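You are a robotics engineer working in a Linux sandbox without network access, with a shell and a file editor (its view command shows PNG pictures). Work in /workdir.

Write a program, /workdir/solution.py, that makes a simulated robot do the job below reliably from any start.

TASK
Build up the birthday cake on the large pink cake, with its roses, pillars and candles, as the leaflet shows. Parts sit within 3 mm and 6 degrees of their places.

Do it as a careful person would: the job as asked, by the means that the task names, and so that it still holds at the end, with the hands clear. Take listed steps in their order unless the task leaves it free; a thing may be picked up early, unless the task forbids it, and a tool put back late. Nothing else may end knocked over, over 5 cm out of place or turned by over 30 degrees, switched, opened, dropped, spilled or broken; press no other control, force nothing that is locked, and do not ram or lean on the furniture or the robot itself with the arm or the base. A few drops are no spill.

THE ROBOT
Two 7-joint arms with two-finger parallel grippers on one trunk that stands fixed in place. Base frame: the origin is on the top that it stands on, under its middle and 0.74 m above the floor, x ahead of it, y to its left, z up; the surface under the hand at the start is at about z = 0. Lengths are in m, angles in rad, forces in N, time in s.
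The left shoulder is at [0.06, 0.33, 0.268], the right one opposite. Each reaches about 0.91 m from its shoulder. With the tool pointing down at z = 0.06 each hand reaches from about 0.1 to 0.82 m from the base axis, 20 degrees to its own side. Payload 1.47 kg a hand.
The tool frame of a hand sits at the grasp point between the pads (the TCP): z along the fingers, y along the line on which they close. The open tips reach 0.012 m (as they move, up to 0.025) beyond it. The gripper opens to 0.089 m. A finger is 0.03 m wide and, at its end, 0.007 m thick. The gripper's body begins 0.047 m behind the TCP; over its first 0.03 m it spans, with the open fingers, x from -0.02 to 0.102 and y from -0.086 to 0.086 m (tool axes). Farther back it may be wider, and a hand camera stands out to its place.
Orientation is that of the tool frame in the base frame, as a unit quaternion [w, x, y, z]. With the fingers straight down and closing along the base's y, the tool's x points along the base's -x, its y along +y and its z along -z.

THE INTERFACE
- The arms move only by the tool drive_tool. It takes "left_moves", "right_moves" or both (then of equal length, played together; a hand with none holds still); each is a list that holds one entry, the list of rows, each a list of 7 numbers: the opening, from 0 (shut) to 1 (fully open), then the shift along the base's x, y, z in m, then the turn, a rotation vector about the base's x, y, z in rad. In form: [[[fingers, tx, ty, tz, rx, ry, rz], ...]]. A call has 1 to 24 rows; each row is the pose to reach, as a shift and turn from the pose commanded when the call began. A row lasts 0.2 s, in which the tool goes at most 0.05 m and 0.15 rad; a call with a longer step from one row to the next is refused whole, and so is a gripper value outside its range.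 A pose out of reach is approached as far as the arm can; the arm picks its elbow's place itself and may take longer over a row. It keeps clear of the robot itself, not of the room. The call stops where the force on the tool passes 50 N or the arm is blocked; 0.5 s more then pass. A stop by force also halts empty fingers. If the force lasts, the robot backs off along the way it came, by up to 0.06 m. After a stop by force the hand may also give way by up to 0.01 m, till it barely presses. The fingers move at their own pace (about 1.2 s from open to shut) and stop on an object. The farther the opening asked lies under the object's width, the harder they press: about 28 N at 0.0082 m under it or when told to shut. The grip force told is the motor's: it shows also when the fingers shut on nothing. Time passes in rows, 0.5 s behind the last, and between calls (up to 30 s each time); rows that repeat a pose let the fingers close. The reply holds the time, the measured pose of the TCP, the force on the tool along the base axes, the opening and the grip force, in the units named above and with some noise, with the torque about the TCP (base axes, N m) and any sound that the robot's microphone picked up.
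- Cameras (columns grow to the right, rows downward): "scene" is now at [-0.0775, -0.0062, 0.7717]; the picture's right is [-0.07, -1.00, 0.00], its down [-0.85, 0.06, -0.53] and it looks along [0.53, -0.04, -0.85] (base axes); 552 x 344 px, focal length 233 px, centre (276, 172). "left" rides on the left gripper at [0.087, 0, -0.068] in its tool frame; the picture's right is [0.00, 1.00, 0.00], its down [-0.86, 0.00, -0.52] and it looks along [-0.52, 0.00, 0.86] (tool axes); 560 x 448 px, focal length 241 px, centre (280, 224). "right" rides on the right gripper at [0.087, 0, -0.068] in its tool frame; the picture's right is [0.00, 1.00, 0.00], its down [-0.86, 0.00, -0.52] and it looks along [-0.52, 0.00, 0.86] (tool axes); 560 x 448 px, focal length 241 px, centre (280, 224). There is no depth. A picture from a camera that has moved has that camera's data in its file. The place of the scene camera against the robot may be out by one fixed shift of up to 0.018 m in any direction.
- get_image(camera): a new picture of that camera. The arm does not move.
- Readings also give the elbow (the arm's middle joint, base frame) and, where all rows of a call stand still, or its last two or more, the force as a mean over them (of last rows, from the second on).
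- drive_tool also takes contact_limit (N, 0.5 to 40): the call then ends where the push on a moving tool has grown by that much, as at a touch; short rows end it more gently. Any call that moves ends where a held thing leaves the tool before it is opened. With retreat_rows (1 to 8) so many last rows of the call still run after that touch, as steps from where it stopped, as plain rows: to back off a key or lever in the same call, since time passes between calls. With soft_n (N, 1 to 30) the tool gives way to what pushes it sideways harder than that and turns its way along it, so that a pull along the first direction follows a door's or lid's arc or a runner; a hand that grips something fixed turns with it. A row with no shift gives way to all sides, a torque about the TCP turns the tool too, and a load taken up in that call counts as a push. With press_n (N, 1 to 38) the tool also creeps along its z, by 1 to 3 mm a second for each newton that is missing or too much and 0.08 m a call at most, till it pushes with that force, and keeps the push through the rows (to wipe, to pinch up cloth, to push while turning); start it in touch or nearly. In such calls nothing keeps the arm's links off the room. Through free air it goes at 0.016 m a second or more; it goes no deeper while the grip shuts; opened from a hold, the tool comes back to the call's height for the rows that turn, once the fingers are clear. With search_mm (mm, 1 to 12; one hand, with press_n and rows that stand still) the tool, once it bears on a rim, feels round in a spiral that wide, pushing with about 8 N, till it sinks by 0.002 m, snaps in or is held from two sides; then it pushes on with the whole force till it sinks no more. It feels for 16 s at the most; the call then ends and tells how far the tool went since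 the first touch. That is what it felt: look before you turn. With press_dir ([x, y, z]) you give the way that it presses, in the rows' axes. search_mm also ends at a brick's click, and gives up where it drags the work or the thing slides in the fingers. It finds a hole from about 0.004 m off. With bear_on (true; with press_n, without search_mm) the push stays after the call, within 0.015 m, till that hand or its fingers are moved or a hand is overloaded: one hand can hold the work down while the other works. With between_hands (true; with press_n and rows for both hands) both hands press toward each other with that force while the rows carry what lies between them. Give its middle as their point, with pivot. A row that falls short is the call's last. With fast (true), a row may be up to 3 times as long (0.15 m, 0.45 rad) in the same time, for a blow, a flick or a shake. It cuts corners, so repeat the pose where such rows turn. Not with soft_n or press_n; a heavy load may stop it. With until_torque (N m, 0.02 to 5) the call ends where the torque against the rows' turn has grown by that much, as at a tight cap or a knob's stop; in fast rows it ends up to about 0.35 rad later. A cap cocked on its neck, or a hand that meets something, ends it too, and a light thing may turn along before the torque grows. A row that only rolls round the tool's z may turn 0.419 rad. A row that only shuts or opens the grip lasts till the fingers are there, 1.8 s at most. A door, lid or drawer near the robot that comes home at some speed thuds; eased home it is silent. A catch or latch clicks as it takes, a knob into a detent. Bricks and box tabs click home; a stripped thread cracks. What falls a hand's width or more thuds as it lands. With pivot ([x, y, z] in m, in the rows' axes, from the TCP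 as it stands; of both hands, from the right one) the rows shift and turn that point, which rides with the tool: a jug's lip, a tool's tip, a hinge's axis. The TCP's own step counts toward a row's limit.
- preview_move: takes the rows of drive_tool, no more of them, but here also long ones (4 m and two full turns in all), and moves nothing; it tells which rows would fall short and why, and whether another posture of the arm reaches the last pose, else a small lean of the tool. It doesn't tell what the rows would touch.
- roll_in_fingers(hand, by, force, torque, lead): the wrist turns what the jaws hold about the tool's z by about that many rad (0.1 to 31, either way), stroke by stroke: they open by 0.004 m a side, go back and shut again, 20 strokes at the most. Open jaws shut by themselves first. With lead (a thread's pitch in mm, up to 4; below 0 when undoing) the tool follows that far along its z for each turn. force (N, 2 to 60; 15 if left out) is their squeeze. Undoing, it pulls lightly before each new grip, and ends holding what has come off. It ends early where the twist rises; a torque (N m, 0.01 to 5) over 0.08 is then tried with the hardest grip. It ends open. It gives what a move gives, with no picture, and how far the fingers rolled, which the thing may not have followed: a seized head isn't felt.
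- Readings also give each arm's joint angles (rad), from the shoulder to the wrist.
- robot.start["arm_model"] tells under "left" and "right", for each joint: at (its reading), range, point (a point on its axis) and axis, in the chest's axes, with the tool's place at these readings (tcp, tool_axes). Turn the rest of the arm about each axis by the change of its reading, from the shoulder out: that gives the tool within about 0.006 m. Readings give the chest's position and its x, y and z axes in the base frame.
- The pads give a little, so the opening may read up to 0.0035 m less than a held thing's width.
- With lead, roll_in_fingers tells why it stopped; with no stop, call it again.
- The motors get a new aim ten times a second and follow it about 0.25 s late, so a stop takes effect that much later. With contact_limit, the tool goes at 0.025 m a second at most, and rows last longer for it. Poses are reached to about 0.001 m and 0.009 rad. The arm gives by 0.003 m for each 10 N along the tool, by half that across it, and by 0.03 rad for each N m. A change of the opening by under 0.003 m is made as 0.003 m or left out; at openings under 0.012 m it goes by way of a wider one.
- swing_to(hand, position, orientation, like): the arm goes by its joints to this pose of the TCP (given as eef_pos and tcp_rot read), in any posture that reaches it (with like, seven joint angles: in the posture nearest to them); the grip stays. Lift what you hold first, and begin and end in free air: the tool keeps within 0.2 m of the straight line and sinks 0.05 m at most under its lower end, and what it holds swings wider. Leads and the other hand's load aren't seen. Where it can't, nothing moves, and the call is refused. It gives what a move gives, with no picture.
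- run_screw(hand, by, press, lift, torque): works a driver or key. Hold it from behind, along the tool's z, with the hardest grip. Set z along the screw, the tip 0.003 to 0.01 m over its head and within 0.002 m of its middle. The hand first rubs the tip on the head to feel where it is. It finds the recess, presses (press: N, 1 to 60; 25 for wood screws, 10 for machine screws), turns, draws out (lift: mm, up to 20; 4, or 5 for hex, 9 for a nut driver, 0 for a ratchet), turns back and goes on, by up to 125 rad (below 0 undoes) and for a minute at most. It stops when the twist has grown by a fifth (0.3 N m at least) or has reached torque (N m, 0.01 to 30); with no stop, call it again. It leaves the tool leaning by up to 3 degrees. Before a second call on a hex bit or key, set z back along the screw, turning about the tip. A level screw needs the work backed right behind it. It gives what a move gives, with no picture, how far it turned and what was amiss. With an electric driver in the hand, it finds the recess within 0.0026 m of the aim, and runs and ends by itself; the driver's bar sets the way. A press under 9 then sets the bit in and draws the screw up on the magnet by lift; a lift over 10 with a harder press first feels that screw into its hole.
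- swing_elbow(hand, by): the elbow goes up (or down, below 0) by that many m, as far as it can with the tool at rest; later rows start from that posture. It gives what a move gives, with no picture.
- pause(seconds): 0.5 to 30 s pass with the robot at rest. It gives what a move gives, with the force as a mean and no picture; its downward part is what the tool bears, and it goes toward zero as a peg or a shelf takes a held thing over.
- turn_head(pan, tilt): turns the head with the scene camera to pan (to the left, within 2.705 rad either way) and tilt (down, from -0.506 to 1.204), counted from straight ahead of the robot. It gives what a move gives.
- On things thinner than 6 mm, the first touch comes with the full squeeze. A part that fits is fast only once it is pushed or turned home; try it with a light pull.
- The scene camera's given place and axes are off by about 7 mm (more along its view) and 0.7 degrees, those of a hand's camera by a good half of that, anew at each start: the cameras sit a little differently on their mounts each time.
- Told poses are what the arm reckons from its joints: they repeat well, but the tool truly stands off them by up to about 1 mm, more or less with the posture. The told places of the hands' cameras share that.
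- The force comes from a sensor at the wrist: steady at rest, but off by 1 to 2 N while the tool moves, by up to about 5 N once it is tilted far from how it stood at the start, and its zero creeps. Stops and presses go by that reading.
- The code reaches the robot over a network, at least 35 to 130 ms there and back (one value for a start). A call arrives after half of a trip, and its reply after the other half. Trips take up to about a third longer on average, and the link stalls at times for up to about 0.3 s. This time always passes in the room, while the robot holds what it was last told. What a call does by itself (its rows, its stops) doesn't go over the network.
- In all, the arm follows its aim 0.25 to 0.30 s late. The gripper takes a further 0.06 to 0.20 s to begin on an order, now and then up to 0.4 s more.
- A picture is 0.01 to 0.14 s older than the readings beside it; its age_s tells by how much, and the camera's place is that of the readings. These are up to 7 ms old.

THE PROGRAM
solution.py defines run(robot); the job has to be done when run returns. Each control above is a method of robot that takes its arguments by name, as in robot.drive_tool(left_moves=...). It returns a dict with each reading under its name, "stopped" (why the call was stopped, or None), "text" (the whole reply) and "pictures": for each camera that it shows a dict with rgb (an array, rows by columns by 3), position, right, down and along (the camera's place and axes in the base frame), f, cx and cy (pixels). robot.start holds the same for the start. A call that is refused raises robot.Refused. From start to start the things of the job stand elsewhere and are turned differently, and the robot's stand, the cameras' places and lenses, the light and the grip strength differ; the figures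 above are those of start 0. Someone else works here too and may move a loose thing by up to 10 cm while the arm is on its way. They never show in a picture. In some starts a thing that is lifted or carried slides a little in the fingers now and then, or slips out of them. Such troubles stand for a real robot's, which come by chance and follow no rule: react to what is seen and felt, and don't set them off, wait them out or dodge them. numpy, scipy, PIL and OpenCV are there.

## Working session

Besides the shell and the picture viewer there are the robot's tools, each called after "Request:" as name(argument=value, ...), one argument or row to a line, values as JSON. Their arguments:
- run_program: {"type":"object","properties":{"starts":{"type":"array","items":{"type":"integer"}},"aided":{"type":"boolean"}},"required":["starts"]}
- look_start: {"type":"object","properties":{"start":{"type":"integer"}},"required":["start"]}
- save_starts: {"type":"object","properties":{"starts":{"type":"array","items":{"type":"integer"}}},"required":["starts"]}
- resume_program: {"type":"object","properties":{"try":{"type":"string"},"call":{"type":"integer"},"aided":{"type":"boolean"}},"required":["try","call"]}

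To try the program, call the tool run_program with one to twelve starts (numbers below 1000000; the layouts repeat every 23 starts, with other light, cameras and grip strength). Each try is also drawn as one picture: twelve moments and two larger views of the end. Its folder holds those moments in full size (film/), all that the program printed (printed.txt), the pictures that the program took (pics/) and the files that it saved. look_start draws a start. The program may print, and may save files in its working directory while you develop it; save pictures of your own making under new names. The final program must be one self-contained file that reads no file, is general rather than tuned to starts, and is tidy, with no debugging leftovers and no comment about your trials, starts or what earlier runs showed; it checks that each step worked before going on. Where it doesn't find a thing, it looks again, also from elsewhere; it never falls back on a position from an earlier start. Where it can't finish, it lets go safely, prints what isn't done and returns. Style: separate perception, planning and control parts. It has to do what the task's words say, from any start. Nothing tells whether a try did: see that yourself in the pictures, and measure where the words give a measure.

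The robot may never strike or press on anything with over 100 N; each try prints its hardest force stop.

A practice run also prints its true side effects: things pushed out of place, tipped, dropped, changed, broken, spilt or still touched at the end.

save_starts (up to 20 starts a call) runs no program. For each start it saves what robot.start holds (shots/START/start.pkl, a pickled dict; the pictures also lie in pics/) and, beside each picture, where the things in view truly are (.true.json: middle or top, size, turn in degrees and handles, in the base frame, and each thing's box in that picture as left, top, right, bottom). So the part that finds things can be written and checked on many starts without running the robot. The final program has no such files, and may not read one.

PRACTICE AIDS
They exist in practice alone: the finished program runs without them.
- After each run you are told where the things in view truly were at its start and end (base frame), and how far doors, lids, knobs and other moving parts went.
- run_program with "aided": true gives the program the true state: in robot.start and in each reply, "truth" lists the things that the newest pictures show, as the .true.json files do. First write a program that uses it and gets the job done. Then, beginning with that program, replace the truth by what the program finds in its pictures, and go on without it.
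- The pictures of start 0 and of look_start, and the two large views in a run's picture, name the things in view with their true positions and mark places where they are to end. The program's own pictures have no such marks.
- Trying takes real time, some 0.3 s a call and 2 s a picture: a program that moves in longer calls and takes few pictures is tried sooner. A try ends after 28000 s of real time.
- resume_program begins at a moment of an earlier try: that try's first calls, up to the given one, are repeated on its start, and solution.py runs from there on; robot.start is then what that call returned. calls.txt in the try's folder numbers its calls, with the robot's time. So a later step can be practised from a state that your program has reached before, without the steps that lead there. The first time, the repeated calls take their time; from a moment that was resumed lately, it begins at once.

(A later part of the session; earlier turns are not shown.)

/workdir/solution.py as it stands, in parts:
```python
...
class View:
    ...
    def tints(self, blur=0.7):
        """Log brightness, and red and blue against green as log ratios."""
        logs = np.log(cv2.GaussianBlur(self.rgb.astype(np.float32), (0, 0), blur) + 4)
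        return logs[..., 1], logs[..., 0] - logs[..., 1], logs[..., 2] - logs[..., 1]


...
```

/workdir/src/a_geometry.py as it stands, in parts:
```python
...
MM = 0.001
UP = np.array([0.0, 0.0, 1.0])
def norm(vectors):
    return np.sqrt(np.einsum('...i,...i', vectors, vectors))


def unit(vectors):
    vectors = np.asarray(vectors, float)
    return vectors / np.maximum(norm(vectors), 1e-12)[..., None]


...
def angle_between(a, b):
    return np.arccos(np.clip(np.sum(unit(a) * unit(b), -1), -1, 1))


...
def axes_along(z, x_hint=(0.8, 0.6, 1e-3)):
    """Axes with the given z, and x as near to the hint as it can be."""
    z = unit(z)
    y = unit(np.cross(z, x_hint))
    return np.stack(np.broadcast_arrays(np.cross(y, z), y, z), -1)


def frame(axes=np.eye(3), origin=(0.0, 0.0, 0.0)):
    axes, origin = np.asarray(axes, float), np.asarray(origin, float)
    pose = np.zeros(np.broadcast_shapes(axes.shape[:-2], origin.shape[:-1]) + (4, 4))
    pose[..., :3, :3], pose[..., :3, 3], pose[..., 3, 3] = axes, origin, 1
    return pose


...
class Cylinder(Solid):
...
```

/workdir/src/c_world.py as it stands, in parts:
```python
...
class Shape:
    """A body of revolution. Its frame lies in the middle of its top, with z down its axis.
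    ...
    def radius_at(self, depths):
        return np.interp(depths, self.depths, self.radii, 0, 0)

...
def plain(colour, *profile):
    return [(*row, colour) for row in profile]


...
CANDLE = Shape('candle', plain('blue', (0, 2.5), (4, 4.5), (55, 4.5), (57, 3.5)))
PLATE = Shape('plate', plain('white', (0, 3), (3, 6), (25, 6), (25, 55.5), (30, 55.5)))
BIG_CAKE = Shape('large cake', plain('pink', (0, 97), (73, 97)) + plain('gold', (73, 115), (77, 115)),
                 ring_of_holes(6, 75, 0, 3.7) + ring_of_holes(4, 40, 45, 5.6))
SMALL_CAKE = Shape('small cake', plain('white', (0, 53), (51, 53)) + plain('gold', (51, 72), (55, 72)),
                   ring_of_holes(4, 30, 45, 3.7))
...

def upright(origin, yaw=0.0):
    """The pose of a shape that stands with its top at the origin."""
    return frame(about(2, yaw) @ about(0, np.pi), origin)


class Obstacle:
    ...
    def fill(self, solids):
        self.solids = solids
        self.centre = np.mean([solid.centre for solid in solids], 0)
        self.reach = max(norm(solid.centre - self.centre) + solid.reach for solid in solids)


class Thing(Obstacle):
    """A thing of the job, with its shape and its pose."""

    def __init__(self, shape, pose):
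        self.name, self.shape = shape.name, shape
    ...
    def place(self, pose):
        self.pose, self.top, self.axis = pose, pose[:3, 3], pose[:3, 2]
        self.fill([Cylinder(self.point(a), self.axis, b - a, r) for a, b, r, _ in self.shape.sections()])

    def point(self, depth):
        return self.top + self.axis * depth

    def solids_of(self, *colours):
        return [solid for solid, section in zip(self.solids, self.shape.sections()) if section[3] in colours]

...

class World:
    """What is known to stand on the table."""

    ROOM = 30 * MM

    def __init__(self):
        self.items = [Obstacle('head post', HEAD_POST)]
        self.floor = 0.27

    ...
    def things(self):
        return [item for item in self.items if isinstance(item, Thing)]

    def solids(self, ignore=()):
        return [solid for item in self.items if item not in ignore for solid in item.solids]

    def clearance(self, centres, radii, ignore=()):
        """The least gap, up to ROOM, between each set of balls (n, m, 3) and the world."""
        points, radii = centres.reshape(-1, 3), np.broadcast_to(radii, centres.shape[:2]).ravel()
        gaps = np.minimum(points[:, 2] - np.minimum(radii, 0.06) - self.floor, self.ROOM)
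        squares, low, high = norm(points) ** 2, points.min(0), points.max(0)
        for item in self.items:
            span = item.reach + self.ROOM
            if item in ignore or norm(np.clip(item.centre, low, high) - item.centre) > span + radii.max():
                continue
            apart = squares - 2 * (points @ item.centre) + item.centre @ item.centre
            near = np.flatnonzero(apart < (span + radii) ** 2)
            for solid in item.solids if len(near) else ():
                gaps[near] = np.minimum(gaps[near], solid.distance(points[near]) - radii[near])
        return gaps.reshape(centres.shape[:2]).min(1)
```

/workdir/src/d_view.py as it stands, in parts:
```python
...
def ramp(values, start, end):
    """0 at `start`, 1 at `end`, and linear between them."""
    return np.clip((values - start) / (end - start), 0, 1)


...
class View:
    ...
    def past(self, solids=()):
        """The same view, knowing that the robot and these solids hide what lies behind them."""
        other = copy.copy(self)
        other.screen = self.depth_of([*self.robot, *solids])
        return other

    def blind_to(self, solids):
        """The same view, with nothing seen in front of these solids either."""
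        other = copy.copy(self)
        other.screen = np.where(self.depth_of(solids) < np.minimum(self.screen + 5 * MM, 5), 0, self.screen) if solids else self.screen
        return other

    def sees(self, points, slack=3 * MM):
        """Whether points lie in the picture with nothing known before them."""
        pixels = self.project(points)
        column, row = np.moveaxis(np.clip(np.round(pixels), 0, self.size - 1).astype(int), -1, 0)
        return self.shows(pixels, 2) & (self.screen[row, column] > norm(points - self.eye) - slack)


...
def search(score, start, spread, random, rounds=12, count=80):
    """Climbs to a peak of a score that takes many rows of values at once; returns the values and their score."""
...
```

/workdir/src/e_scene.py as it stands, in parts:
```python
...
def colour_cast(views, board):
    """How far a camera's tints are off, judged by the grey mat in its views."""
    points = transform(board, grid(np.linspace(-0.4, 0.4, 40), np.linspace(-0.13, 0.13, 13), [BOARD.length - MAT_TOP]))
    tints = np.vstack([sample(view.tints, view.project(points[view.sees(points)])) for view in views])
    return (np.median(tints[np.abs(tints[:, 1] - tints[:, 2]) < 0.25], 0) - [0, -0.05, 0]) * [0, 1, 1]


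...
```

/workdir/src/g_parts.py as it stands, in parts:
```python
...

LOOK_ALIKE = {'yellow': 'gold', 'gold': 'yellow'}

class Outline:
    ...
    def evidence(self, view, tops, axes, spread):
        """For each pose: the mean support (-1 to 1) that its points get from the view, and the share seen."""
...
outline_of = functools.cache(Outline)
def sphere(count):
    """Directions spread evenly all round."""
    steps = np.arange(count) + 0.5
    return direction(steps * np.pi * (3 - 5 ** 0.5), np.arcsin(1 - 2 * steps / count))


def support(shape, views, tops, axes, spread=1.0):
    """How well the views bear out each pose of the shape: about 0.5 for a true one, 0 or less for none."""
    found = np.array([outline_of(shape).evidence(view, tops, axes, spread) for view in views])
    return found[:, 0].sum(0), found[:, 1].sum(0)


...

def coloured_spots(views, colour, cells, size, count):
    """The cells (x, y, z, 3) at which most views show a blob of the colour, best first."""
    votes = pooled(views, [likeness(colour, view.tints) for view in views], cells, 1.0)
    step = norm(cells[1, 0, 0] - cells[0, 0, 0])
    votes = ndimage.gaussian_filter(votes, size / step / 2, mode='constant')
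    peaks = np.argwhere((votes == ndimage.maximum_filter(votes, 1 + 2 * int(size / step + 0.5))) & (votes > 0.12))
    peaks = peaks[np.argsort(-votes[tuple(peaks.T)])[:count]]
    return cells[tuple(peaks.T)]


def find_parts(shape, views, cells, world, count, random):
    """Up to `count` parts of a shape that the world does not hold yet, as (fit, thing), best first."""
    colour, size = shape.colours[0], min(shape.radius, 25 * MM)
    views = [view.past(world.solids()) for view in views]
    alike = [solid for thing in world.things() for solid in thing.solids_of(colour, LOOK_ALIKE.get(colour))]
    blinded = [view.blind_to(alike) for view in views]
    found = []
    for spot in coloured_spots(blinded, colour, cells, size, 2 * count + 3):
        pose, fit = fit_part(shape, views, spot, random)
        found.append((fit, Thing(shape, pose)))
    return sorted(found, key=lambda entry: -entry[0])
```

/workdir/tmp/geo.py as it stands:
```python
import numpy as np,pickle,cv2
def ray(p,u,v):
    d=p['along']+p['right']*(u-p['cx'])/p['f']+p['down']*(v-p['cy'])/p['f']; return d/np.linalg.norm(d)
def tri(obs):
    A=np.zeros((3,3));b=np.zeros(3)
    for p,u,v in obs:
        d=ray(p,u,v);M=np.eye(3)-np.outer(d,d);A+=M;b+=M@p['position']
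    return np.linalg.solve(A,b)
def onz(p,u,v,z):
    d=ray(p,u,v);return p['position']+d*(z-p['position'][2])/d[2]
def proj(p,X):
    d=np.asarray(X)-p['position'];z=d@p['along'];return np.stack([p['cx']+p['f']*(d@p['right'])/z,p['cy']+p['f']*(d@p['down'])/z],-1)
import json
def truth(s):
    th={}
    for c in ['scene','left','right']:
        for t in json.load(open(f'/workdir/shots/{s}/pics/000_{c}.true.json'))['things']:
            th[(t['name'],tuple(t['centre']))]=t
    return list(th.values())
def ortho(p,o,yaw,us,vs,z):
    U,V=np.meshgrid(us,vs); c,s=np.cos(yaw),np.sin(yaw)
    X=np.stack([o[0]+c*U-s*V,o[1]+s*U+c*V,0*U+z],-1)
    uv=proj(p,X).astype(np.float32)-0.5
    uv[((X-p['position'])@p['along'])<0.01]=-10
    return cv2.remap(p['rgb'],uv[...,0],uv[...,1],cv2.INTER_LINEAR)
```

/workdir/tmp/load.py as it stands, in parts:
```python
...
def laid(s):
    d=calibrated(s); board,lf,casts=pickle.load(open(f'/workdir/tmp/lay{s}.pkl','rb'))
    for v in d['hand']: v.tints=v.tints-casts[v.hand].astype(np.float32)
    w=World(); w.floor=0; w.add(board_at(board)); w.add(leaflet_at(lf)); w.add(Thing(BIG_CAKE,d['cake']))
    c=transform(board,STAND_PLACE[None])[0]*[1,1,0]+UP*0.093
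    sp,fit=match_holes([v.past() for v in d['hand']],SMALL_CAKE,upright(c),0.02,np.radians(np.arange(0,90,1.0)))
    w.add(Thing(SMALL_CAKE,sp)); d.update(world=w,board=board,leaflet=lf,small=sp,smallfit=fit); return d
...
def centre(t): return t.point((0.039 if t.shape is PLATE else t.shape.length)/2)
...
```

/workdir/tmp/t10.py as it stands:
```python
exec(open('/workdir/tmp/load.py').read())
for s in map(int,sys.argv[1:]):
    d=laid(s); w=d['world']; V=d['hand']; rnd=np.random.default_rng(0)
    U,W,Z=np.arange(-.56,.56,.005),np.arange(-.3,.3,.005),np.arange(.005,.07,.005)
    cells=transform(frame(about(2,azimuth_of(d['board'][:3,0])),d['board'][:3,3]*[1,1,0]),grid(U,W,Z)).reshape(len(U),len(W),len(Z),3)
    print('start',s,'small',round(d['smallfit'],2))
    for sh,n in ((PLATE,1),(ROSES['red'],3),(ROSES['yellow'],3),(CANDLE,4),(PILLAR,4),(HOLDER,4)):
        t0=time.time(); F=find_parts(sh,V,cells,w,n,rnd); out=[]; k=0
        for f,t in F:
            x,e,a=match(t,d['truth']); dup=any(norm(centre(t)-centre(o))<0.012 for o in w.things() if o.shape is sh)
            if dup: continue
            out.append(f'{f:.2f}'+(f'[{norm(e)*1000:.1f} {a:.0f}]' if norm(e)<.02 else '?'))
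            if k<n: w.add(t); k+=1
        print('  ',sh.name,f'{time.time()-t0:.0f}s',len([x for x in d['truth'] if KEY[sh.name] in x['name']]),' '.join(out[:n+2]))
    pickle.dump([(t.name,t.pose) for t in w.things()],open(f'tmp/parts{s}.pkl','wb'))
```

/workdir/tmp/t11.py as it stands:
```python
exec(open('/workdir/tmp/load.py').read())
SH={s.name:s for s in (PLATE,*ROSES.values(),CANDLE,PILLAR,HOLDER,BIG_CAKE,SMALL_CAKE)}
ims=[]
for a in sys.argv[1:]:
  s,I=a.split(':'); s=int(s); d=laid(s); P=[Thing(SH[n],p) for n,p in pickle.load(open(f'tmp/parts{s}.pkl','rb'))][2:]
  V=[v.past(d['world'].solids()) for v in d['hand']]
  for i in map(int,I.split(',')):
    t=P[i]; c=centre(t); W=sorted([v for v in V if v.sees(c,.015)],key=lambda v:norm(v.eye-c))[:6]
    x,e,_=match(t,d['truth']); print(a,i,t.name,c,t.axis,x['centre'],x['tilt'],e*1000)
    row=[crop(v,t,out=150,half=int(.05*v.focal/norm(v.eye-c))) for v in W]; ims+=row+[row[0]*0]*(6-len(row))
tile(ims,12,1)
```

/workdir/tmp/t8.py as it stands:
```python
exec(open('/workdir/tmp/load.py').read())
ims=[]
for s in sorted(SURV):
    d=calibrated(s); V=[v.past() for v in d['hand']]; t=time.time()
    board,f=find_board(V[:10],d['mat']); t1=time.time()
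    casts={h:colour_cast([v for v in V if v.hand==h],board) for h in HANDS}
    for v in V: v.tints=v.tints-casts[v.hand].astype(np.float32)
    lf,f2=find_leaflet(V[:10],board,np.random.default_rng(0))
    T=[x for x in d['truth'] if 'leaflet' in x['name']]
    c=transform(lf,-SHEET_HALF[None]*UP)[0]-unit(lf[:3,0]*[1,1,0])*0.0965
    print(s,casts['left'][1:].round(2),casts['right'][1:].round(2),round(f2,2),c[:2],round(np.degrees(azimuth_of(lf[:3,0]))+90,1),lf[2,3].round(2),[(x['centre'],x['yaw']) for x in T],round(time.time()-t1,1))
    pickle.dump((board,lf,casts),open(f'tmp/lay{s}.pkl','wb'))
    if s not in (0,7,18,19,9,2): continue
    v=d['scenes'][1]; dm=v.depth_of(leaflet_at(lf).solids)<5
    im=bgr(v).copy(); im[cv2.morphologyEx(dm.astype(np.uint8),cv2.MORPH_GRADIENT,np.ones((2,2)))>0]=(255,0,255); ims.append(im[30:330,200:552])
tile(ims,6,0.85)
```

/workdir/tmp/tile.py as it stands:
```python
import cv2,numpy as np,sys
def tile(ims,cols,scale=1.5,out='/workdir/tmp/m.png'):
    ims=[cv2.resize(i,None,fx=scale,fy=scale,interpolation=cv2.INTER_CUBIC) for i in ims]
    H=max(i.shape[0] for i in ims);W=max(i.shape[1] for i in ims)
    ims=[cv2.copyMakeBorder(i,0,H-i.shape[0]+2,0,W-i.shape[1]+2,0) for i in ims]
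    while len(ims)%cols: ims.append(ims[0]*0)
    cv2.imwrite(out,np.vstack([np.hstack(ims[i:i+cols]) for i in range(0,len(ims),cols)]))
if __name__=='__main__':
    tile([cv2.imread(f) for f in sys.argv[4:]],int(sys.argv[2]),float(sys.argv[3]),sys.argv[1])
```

View /workdir/tmp/m.png

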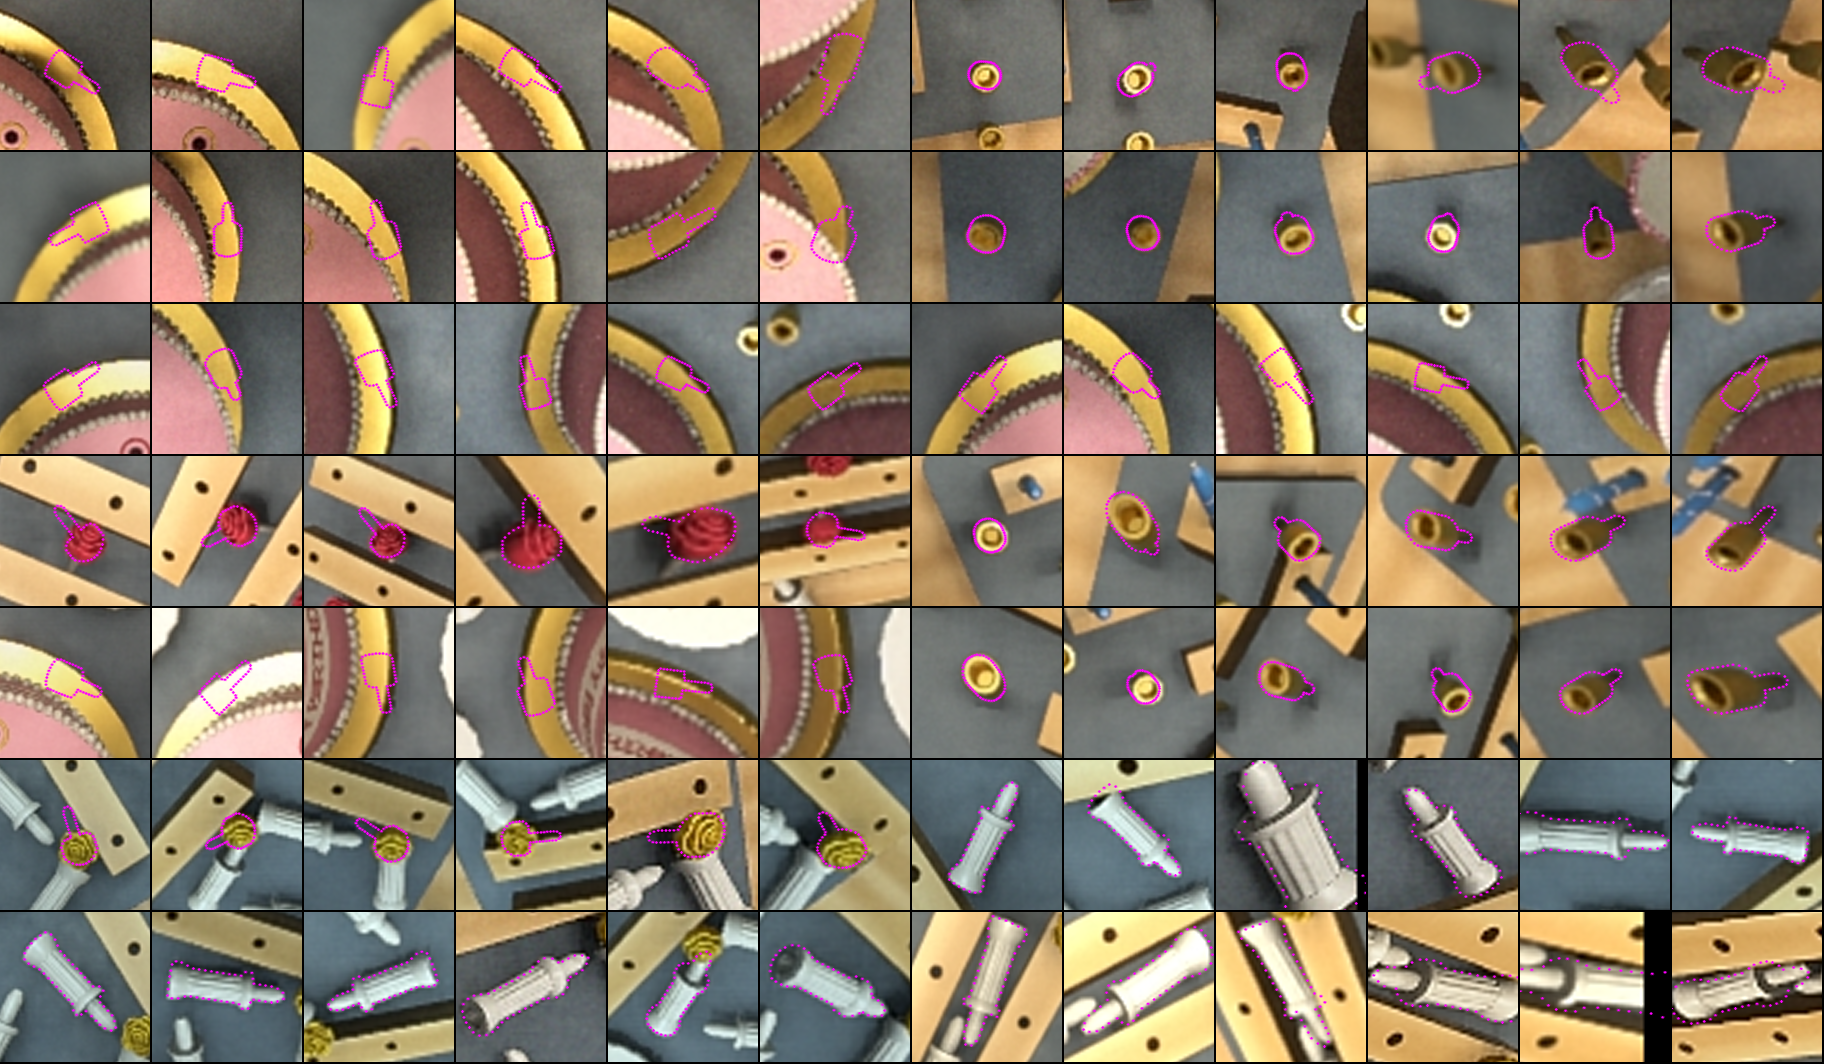

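```bash
cd /workdir; python3 - <<'E'
p='/workdir/src/e_scene.py'; s=open(p).read()
s=s.replace("""    return (np.median(tints[np.abs(tints[:, 1] - tints[:, 2]) < 0.25], 0) - [0, -0.05, 0]) * [0, 1, 1]""","""    warmth = tints[:, 1] - tints[:, 2]
    return (np.median(tints[warmth < np.median(warmth)], 0) - [0, -0.06, 0.01]) * [0, 1, 1]""")
open(p,'w').write(s)
p='/workdir/src/c_world.py'; s=open(p).read()
s=s.replace('''    def clearance(self, centres''','''    def platforms(self, spot, radius):
        """The level-topped solids near a spot on which a part could rest; the mat comes first."""
        large = [solid for item in self.items if item.name in PLATFORMS for solid in item.solids]
        return large[:1] + [solid for solid in large[1:] if solid.distance(spot) < radius]

    def clearance(self, centres''')
s=s.replace('''class World:''','''def level_under(points, platforms):
    """The height of the highest platform over or under each point; the table is at 0."""
    level = np.zeros(points.shape[:-1])
    for solid in platforms:
        within = solid.distance(points * [1, 1, 0] + solid.centre * UP) < 0
        level = np.maximum(level, within * (solid.centre[2] + np.ravel(solid.half)[-1]))
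    return level


class World:''')
s=s.replace('''def upright(''','''PLATFORMS = ('board', BIG_CAKE.name, PLATE.name, SMALL_CAKE.name)


def upright(''').replace("\n\n\nPLATFORMS","\n\nPLATFORMS")
open(p,'w').write(s)
p='/workdir/src/g_parts.py'; s=open(p).read()
a=s.index("def support("); b=s.index("def coloured_spots")
s=s[:a]+'''class Fitter:
    """Fits a shape to several views. If platforms are given, it has to rest on them or on the table."""

    def __init__(self, shape, views, random, platforms=None):
        self.shape, self.views, self.random, self.platforms = shape, views, random, platforms

    def unrest(self, tops, axes):
        """How far each pose floats over what is under it or sinks into the mat, from 0 to 1."""
        if self.platforms is None or self.shape is PLATE:
            return 0
        rings = tops[:, None] + axes[:, None] * self.shape.depths[:, None]
        lowest = rings[..., 2] - self.shape.radii * norm(axes[:, :2])[:, None]
        floating = (lowest - level_under(rings, self.platforms)).min(1)
        sunk = (level_under(rings, self.platforms[:1]) - lowest).max(1)
        miss = np.maximum(np.maximum(floating, sunk) - 0.5 * MM, 0)
        return miss / (miss + 4 * MM)

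    def support(self, tops, axes, spread=1.0):
        """How well the views bear out each pose, and how much of it they show; both summed over the views."""
        total, seen = np.sum([outline_of(self.shape).evidence(view, tops, axes, spread) for view in self.views], 0)
        return total - 0.3 * len(self.views) * self.unrest(tops, axes), seen

    def refine(self, pose, shift, turn, stiffness=0.0, spread=1.0, rounds=12):
        """The best pose near the given one, its support, and its fit (about 0.5 for a true part, 0 for none).

        `shift` and `turn` tell how far off the pose may be, and `stiffness` how much it is to be trusted.
        """
        scale = np.array([shift] * 3 + [turn] * 2)

        def unpack(values):
            axes = unit(pose[:3, 2] + (values * scale)[..., 3:] @ pose[:3, :2].T)
            return pose[:3, 3] + (values * scale)[..., :3] + (pose[:3, 2] - axes) * self.shape.middle, axes

        def score(values):
            return self.support(*unpack(values), spread)[0] - stiffness * np.log1p(norm(values) ** 2)

        top, axis = unpack(search(score, np.zeros(5), np.ones(5), self.random, rounds)[0])
        total, seen = self.support(top[None], axis[None], spread)
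        return frame(axes_along(axis, pose[:3, 0]), top), total[0], total[0] / (seen[0] + 0.25 * len(self.views) ** 0.5)

    def any_way(self, spot):
        """The pose of a part whose middle lies near the spot, and its fit. Standing straight is favoured."""
        shape, axes = self.shape, np.vstack([-UP, UP, sphere(260)])
        axes = axes[axes[:, 2] < {PLATE: -0.8, CANDLE: 0.3}.get(shape, 2)]
        depths = shape.middle + shape.length * (np.linspace(-0.3, 0.3, 5) if shape.length > 0.05 else np.zeros(1))
        tops = spot - axes * depths[:, None, None]
        scores = self.support(tops.reshape(-1, 3), np.tile(axes, (len(depths), 1)), 2.0)[0].reshape(tops.shape[:2])
        poses, scores = frame(axes_along(axes), tops[scores.argmax(0), range(len(axes))]), scores.max(0)
        rough = []
        while len(rough) < 4 and np.isfinite(scores.max()):
            best = scores.argmax()
            scores[angle_between(axes, axes[best]) < 0.9] = -np.inf
            rough.append(self.refine(poses[best], 3 * MM, 0.2, spread=1.4, rounds=6))
        found = [self.refine(max(rough, key=lambda entry: entry[1])[0], 1.5 * MM, 0.12)]
        found += [self.refine(pose, 3 * MM, 0, rounds=9) for pose in poses[np.abs(axes[:, 2]) == 1]]
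        pose, _, fit = max(zip(found, [1.0, 1.08, 1.02]), key=lambda entry: entry[0][1] * entry[1])[0]
        return pose, fit


def nearest_views(views, spot, count=8):
    return sorted((view for view in views if view.sees(spot, 15 * MM)), key=lambda view: norm(view.eye - spot))[:count]


'''+s[b:]
a=s.index("def find_parts")
s=s[:a]+'''def find_parts(shape, views, cells, world, count, random):
    """Up to `count` parts of a shape that the world does not hold yet, as (fit, thing), best first."""
    colour, size = shape.colours[0], min(shape.radius, 25 * MM)
    alike = [solid for thing in world.things() for solid in thing.solids_of(colour, LOOK_ALIKE.get(colour))]
    views = [view.past(world.solids()) for view in views]
    found = []
    for spot in coloured_spots([view.blind_to(alike) for view in views], colour, cells, size, 2 * count + 3):
        near = nearest_views(views, spot)
        if len(near) >= 2 and not any(fit > SURE_FIT and thing.distance(spot) < 0 for fit, thing in found):
            pose, fit = Fitter(shape, near, random, world.platforms(spot, 0.08)).any_way(spot)
            found.append((fit, Thing(shape, pose)))
    kept = []
    for fit, thing in sorted(found, key=lambda entry: -entry[0]):
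        others = world.things() + [other for _, other in kept]
        if not any(other.distance(thing.middle) < 0.6 * shape.radius_at(shape.middle) * (shape is not PLATE)
                   for other in others):
            kept.append((fit, thing))
    return kept


'''
s=s.replace("LOOK_ALIKE =","SURE_FIT = 0.4\nLOOK_ALIKE =")
open(p,'w').write(s)
p='/workdir/src/c_world.py'; s=open(p).read()
s=s.replace('''for solid in solids)


class Thing''','''for solid in solids)

    def distance(self, points):
        return np.min([solid.distance(points) for solid in self.solids], 0)


class Thing''')
s=s.replace("        self.fill([Cylinder(self.point","        self.middle = self.point(self.shape.middle)\n        self.fill([Cylinder(self.point")
open(p,'w').write(s)
p='/workdir/src/d_view.py'; s=open(p).read()
s=s.replace("np.minimum(self.screen + 5 * MM, 5)","np.minimum(self.screen + 0.03, 5)")
open(p,'w').write(s)
E
export OMP_NUM_THREADS=1 OPENBLAS_NUM_THREADS=1; python3 tmp/t8.py | cut -c1-70 | tail -3; (python3 tmp/t10.py 0 1 2 3 4 6 > tmp/o1.txt 2>&1 & python3 tmp/t10.py 7 9 11 13 18 19 > tmp/o2.txt 2>&1; wait); cat tmp/o1.txt tmp/o2.txt | sed 's/ [0-9]*s / /'
```

```text
13 [ 0.04 -0.01] [ 0.01 -0.03] 0.39 [ 0.4163 -0.5473] 127.6 0.13 [] 3.
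18 [ 0.04 -0.04] [ 0.03 -0.04] 0.34 [ 0.4924 -0.4658] 137.8 0.13 [] 3.
19 [-0.01  0.02] [-0.13  0.07] 0.37 [ 0.1699 -0.0324] 88.1 0.13 [([0.1
start 0 small 0.28
   plate 1 0.64[0.9 0] 0.24? 0.17?
   red rose 3 0.77[0.9 0] 0.77[0.7 0] 0.75[1.3 0]
   yellow rose 3 0.73[0.9 0] 0.71[1.3 0] 0.66[6.9 56] 0.21? 0.15?
   candle 3 0.37? 0.31[1.7 4] 0.30[1.5 0] 0.29[2.1 0] -0.11?
   pillar 4 0.56[2.8 2] 0.52[3.0 3] 0.49[3.7 3] 0.41[1.0 0] 0.30? 0.20?
   holder 3 0.58[1.0 0] 0.40[0.5 0] 0.37? 0.36? 0.33? 0.30[1.7 15]
start 1 small 0.32
   plate 1 0.66[1.7 0] 0.24? 0.17?
   red rose 3 0.79[1.0 0] 0.73[0.8 0] 0.68[6.9 49]
   yellow rose 3 0.78[1.7 0] 0.75[1.2 0] 0.71[1.7 0] 0.22? 0.12?
   candle 3 0.39? 0.35[1.1 4] 0.32[2.3 0] 0.26[1.2 0] 0.07?
   pillar 4 0.59[3.7 4] 0.57[2.7 2] 0.45[1.5 0] 0.38[1.1 0] 0.35? 0.34?
   holder 3 0.52? 0.46? 0.43[1.3 0] 0.40? 0.37[3.3 17] 0.33[2.6 0]
start 2 small 0.18
   plate 1 0.65[0.4 0] 0.10? 0.09?
   red rose 3 0.79[0.2 0] 0.79[0.5 0] 0.67[14.5 46]
   yellow rose 3 0.75[0.9 0] 0.66[0.8 0] 0.65[0.5 0] 0.23? 0.15?
   candle 2 0.38[0.9 0] 0.35[1.0 0] 0.31? 0.31? -0.01? -0.04?
   pillar 4 0.62[2.6 1] 0.58[2.7 3] 0.58[2.6 2] 0.47[2.0 2] 0.40? 0.24?
   holder 2 0.48? 0.37? 0.35[2.0 0] 0.31? 0.30? 0.30?
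start 3 small 0.34
   plate 1 0.68[0.4 0] 0.20? 0.19?
   red rose 3 0.82[0.5 0] 0.82[0.6 0] 0.81[0.6 0]
   yellow rose 3 0.78[0.7 0] 0.70[1.0 0] 0.69[0.3 0] 0.26? 0.23?
   candle 1 0.28? 0.25? 0.24[1.4 0] 0.21? -0.06?
   pillar 4 0.62[1.8 0] 0.60[1.8 1] 0.51[1.5 0] 0.41[0.5 0] 0.36? 0.35?
   holder 2 0.60[0.6 0] 0.51? 0.46? 0.33[1.9 0] 0.32? 0.28?
start 4 small 0.21
   plate 1 0.65[0.4 0] 0.27? 0.22?
   red rose 3 0.85[0.8 0] 0.83[0.5 0] 0.80[0.4 0]
   yellow rose 3 0.75[1.0 0] 0.65[0.8 6] 0.58[0.4 -3] 0.31? 0.24?
   candle 1 0.43[0.9 0] 0.41? 0.40? 0.39? 0.06? -0.02?
   pillar 4 0.59[2.1 1] 0.56[2.0 2] 0.50[0.6 0] 0.46[0.6 0] 0.27? 0.25?
   holder 2 0.62? 0.61? 0.50[3.1 19] 0.49[1.0 0] 0.41? 0.35?
start 6 small 0.19
   plate 1 0.67[0.9 0] 0.15? 0.09?
   red rose 3 0.80[1.0 0] 0.79[0.7 0] 0.72[1.2 -5]
   yellow rose 3 0.69[1.1 0] 0.67[1.3 0] 0.66[0.7 0] 0.29? 0.23?
   candle 1 0.37[2.1 5] 0.37? 0.33? 0.29? 0.03? -0.00?
   pillar 4 0.58[1.8 -3] 0.57[2.1 1] 0.56[1.6 1] 0.56[2.9 2] 0.30? 0.23?
   holder 2 0.63[0.7 -0] 0.51? 0.50? 0.42? 0.42[3.2 19] 0.34?
start 7 small 0.31
   plate 1 0.64[1.0 0] 0.20? 0.13?
   red rose 3 0.81[0.8 0] 0.81[0.2 0] 0.71[7.1 51]
   yellow rose 3 0.70[0.4 0] 0.69[0.9 0] 0.68[0.4 0] 0.19? 0.16?
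   candle 3 0.33? 0.32[1.2 0] 0.31[3.4 3] 0.29[2.3 0]
   pillar 4 0.57[2.5 2] 0.54[1.3 -3] 0.53[2.3 2] 0.40[0.7 0] 0.20? 0.18?
   holder 3 0.63[1.5 0] 0.52? 0.46[2.0 3] 0.40[1.9 0] 0.37? 0.35?
start 9 small 0.31
   plate 1 0.70[2.4 1] 0.17? 0.16?
   red rose 3 0.77[0.6 0] 0.72[12.6 73] 0.71[2.2 0]
   yellow rose 3 0.74[0.3 0] 0.72[0.9 0] 0.62[13.1 76] 0.22? 0.13?
   candle 3 0.39[1.1 4] 0.38[1.6 4] 0.38? 0.35[1.2 0] 0.05?
   pillar 4 0.58[2.4 4] 0.55[2.9 5] 0.49[8.3 13] 0.40[8.4 13] 0.28? 0.24?
   holder 3 0.52[0.4 0] 0.47? 0.46? 0.45? 0.40? 0.35[1.1 0]
start 11 small 0.25
   plate 1 0.60[0.8 0] 0.22? 0.15?
   red rose 3 0.73[11.2 80] 0.71[0.6 0] 0.65[7.4 52]
   yellow rose 3 0.74[0.6 0] 0.68[1.0 0] 0.60[12.3 85] 0.21? 0.16?
   candle 3 0.37? 0.33[1.6 0] 0.33[1.5 0] 0.31[1.3 0] -0.01? -0.04?
   pillar 4 0.54[1.5 -3] 0.50[1.9 3] 0.49[1.4 -4] 0.48[3.2 3] 0.47? 0.35?
   holder 4 0.60[0.9 0] 0.47? 0.45[0.8 0] 0.38[2.2 0] 0.37[2.3 0] 0.36?
start 13 small 0.33
   plate 1 0.63[0.5 0] 0.19? 0.17?
   red rose 3 0.84[1.2 0] 0.84[0.7 0] 0.82[0.6 0]
   yellow rose 3 0.72[0.9 0] 0.61[8.3 36] 0.57[4.8 -17] 0.26? 0.15?
   candle 3 0.42? 0.39[1.9 3] 0.38[1.9 3] 0.37[1.8 0]
   pillar 4 0.62[1.9 2] 0.59[1.3 2] 0.57[1.7 3] 0.56[2.1 3] 0.31? 0.30?
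   holder 4 0.45[1.7 0] 0.41[1.8 0] 0.37? 0.35[1.4 0] 0.28[0.7 5] 0.24?
start 18 small 0.28
   plate 1 0.64[1.4 0] 0.15? 0.10?
   red rose 3 0.78[0.6 0] 0.76[0.9 0] 0.69[0.5 0]
   yellow rose 3 0.71[0.9 0] 0.69[0.7 0] 0.59[1.2 11] 0.21? 0.14?
   candle 2 0.30? 0.25? 0.22[1.5 0] 0.21[1.9 0] -0.10?
   pillar 4 0.55[1.3 1] 0.55[1.9 2] 0.54[3.0 3] 0.49[2.7 2] 0.28? 0.23?
   holder 2 0.53[1.4 0] 0.48? 0.45? 0.42? 0.39? 0.39[1.4 0]
start 19 small 0.22
   plate 1 0.66[1.3 0] 0.18? 0.13?
   red rose 3 0.86[0.5 0] 0.82[0.9 0] 0.70[1.1 4]
   yellow rose 3 0.69[1.3 0] 0.69[0.4 0] 0.66[10.6 63] 0.27? 0.23?
   candle 2 0.45[0.7 0] 0.41? 0.41[1.0 0] 0.40?
   pillar 4 0.57[2.5 1] 0.57[2.6 3] 0.54[1.8 3] 0.54[2.8 2] 0.21? 0.19?
   holder 2 0.56[0.3 0] 0.48? 0.48? 0.48[2.7 9] 0.45? 0.44?
```

```bash
cd /workdir; python3 tmp/t11.py 0:6,17,18 1:3,18 9:2,6,18 11:1,3,6,16 19:17,18 | cut -c1-150
```

```text
0:6,17,18 6 yellow rose [ 0.8146 -0.1701  0.0221] [-0.7202  0.4063 -0.5623] [0.82, -0.173, 0.019] 0 [-5.4443  2.9129  3.062 ]
0:6,17,18 17 holder [0.243  0.3001 0.027 ] [ 0.  0. -1.] [0.216, 0.329, 0.027] 0 [ 27.0459 -28.9366  -0.0234]
0:6,17,18 18 holder [ 0.513  -0.2365  0.0263] [0. 0. 1.] [0.575, 0.068, 0.027] 0 [ -62.0409 -304.5302   -0.6782]
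1:3,18 3 red rose [ 0.8426 -0.2468  0.0232] [-0.7386 -0.1251 -0.6625] [0.848, -0.246, 0.019] 0 [-5.4282 -0.8308  4.1543]
1:3,18 18 holder [ 0.6364 -0.3551  0.0261] [0. 0. 1.] [0.298, 0.01, 0.027] 0 [ 338.3947 -365.0542   -0.8747]
9:2,6,18 2 red rose [ 0.8103 -0.2474  0.037 ] [-0.5041  0.8127 -0.2921] [0.815, -0.256, 0.029] 0 [-4.6739  8.5867  8.0224]
9:2,6,18 6 yellow rose [ 0.763  -0.2523  0.0407] [-0.039   0.9683 -0.2469] [0.764, -0.261, 0.031] 0 [-1.0279  8.6998  9.7269]
9:2,6,18 18 holder [ 0.6044 -0.3256  0.0261] [0. 0. 1.] [0.301, 0.003, 0.027] 0 [ 303.3736 -328.6249   -0.9246]
11:1,3,6,16 1 red rose [ 0.637  -0.1489  0.0367] [-0.4827  0.857  -0.1804] [0.641, -0.156, 0.029] 0 [-3.9809  7.0749  7.6846]
11:1,3,6,16 3 red rose [ 0.6577 -0.2528  0.0224] [-0.2124  0.7614 -0.6124] [0.66, -0.259, 0.019] 0 [-2.3214  6.2045  3.3531]
11:1,3,6,16 6 yellow rose [ 0.4214 -0.1572  0.0377] [-0.7436  0.6636 -0.0815] [0.428, -0.163, 0.029] 0 [-6.5736  5.7503  8.6669]
11:1,3,6,16 16 holder [ 0.3947 -0.0546  0.0261] [0. 0. 1.] [0.651, 0.25, 0.027] 0 [-256.3197 -304.6488   -0.8796]
19:17,18 17 holder [0.5906 0.413  0.027 ] [ 0.  0. -1.] [0.664, 0.423, 0.017] 0 [-73.4127  -9.9955   9.9811]
19:17,18 18 holder [0.4578 0.3413 0.0261] [-0.0726  0.1346 -0.9882] [0.459, 0.339, 0.027] 0 [-1.2004  2.2694 -0.8636]
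```

View /workdir/tmp/m.png

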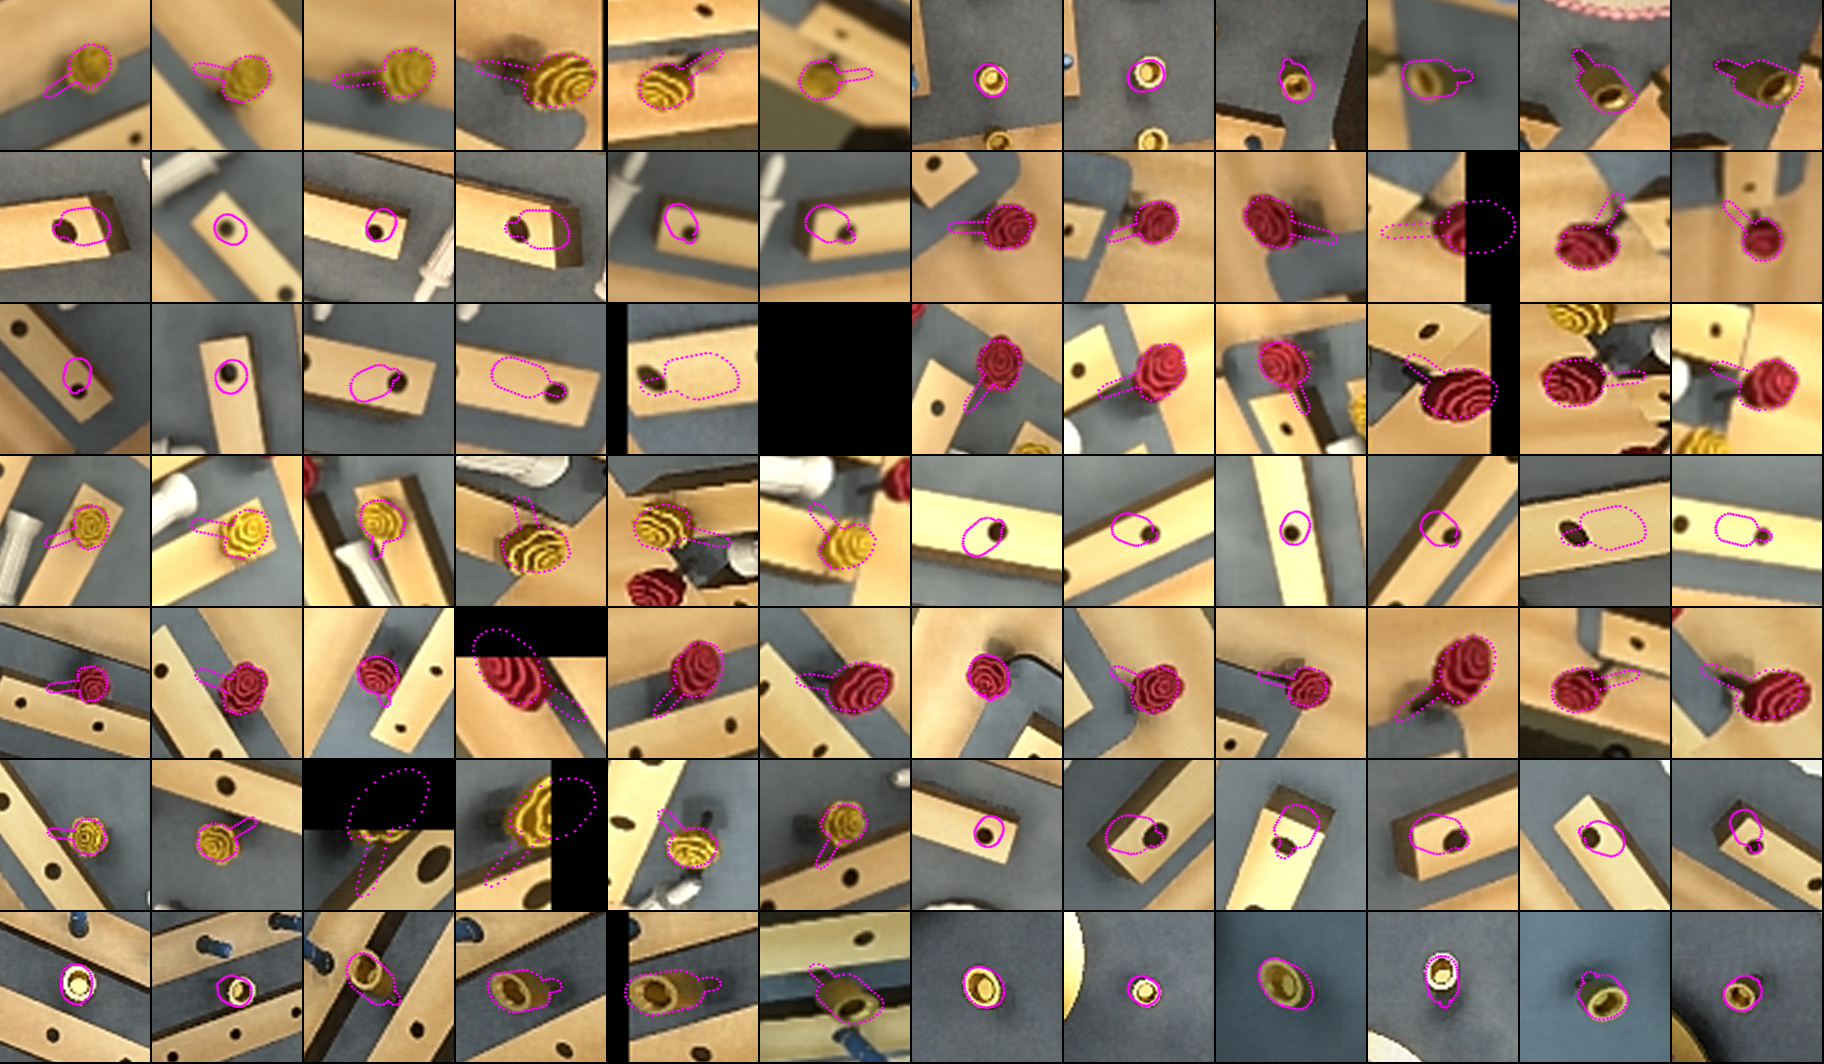

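```bash
cd /workdir; python3 - <<'E'
p='/workdir/src/g_parts.py'; s=open(p).read()
s=s.replace('''        """How far each pose floats over what is under it or sinks into the mat, from 0 to 1."""''','''        """How far each pose floats or sinks in, from 0 to 1; an upright part may stand in a hole."""''')
s=s.replace('''        miss = np.maximum(np.maximum(floating, sunk) - 0.5 * MM, 0)
''','''        for solid in self.platforms[1:]:
            inside = (0.5 * self.shape.radii - solid.distance(rings)).max(1)
            sunk = np.maximum(sunk, inside * ramp(axes[:, 2], -0.998, -0.99))
        miss = np.maximum(np.maximum(floating, sunk) - 0.5 * MM, 0)
''')
s=s.replace("scale = np.array([shift] * 3 + [turn] * 2)","scale = np.r_[np.full(3, shift), np.broadcast_to(turn, 2)]")
a=s.index("        found = [self.refine(max(rough"); b=s.index("def nearest_views")
s=s[:a]+'''        free = self.refine(max(rough, key=lambda entry: entry[1])[0], 1.5 * MM, 0.12)
        found = [(1.0, free)]
        for pose in poses[np.abs(axes[:, 2]) == 1]:
            found.append((1.15 if pose[2, 2] < 0 else 1.03, self.refine(pose, 3 * MM, 0, rounds=9)))
        if abs(free[0][2, 2]) < 0.3:
            flat = frame(axes_along(free[0][:3, 2] * [1, 1, 0], UP), free[0][:3, 3] + UP * free[0][2, 2] * shape.middle)
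            found.append((1.1, self.refine(flat, 2 * MM, (0, 0.1), rounds=9)))
        pose, _, fit = max(found, key=lambda entry: entry[0] * entry[1][1])[1]
        return pose, fit


'''+s[b:]
s=s.replace("Standing straight is favoured.","Poses of easy rest are favoured.")
open(p,'w').write(s)
E
cat > tmp/t12.py <<'E'
exec(open('/workdir/tmp/load.py').read())
D=[]
for s in (0,2,3,4,6,13):
    d=laid(s); V=[v.past(d['world'].solids()) for v in d['hand']]
    for x in d['truth']:
        if x['tilt']==0: D.append((x['name'],np.array(x['centre']),nearest_views(V,np.array(x['centre']),6)))
rnd=np.random.default_rng(0)
def ev(sh,key):
    tot=[];e=[]
    for n,c,V in [x for x in D if key in x[0] and len(x[2])>3][:10]:
        p,t,f=Fitter(sh,V,np.random.default_rng(0)).refine(upright(c+UP*sh.length/2),1*MM,0,rounds=6); tot.append(f); e.append(p[2,3]-c[2]-sh.length/2)
    return round(np.mean(tot),3),round(np.mean(e)*1000,1)
for col in ('red','yellow'):
  for name,head in dict(base=[(0,2.5),(1,5),(3.2,8),(6.6,10.7),(14,10.7),(17,8.5)],wide=[(0,2.5),(1,5.5),(3.2,8.5),(6.6,11.3),(14,11.3),(17,9)],narrow=[(0,2.5),(1,5),(3.2,7.5),(6.6,10),(14,10),(17,8)],
     cup=[(0,2.5),(1,5),(3.2,8),(6.6,11),(11,11),(17,6)],square=[(0,5),(1,7),(3.2,9.5),(6.6,10.7),(14,10.7),(17,8.5)],low=[(0,2.5),(1,4),(4,7),(9,10.7),(15,10.7),(17,9.5)]).items():
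    print(col,name,ev(Shape('r',[(*r,col) for r in head]+[(*r,'any') for r in [(17,2.9),(34,2.9),(37,1.7)]]),col+' sugar'))
for r,l,st in [(8.5,15,3),(8,15,3),(7.5,15,3),(8,13,3),(8,17,3),(8,15,2.5)]:
    print('holder',r,l,st,ev(Shape('h',plain('gold',(0,r),(l,r),(l,st),(31,st),(33,2))),'holder'))
E
OMP_NUM_THREADS=1 python3 tmp/t12.py; ls runs/00[3-9]_start0/pics | head -50 | tr '\n' ' '
```

```text
red base (np.float64(0.798), np.float64(-0.1))
red wide (np.float64(0.748), np.float64(-0.3))
red narrow (np.float64(0.803), np.float64(0.2))
red cup (np.float64(0.8), np.float64(-0.8))
red square (np.float64(0.777), np.float64(-0.7))
red low (np.float64(0.813), np.float64(1.7))
yellow base (np.float64(0.705), np.float64(-0.4))
yellow wide (np.float64(0.64), np.float64(-0.6))
yellow narrow (np.float64(0.734), np.float64(0.1))
yellow cup (np.float64(0.705), np.float64(-1.0))
yellow square (np.float64(0.681), np.float64(-1.0))
yellow low (np.float64(0.717), np.float64(1.3))
holder 8.5 15 3 (np.float64(0.397), np.float64(-1.3))
holder 8 15 3 (np.float64(0.443), np.float64(-0.3))
holder 7.5 15 3 (np.float64(0.481), np.float64(-0.4))
holder 8 13 3 (np.float64(0.458), np.float64(-0.9))
holder 8 17 3 (np.float64(0.422), np.float64(-0.2))
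holder 8 15 2.5 (np.float64(0.443), np.float64(-0.2))
runs/003_start0/pics: 000_left.json 000_left.png 000_right.json 000_right.png 000_scene.json 000_scene.png 005_right.json 005_right.png 007_right.json 007_right.png  runs/004_start0/pics: 000_left.json 000_left.png 000_right.json 000_right.png 000_scene.json 000_scene.png 006_right.json 006_right.png 008_right.json 008_right.png 011_right.json 011_right.png 013_right.json 013_right.png 015_right.json 015_right.png 017_right.json 017_right.png 020_right.json 020_right.png 022_right.json 022_right.png 024_right.json 024_right.png  runs/005_start0/pics: 000_left.json 000_left.png 000_right.json 000_right.png 000_scene.json 000_scene.png 003_right.json 003_right.png 006_right.json 006_right.png 008_right.json 
```

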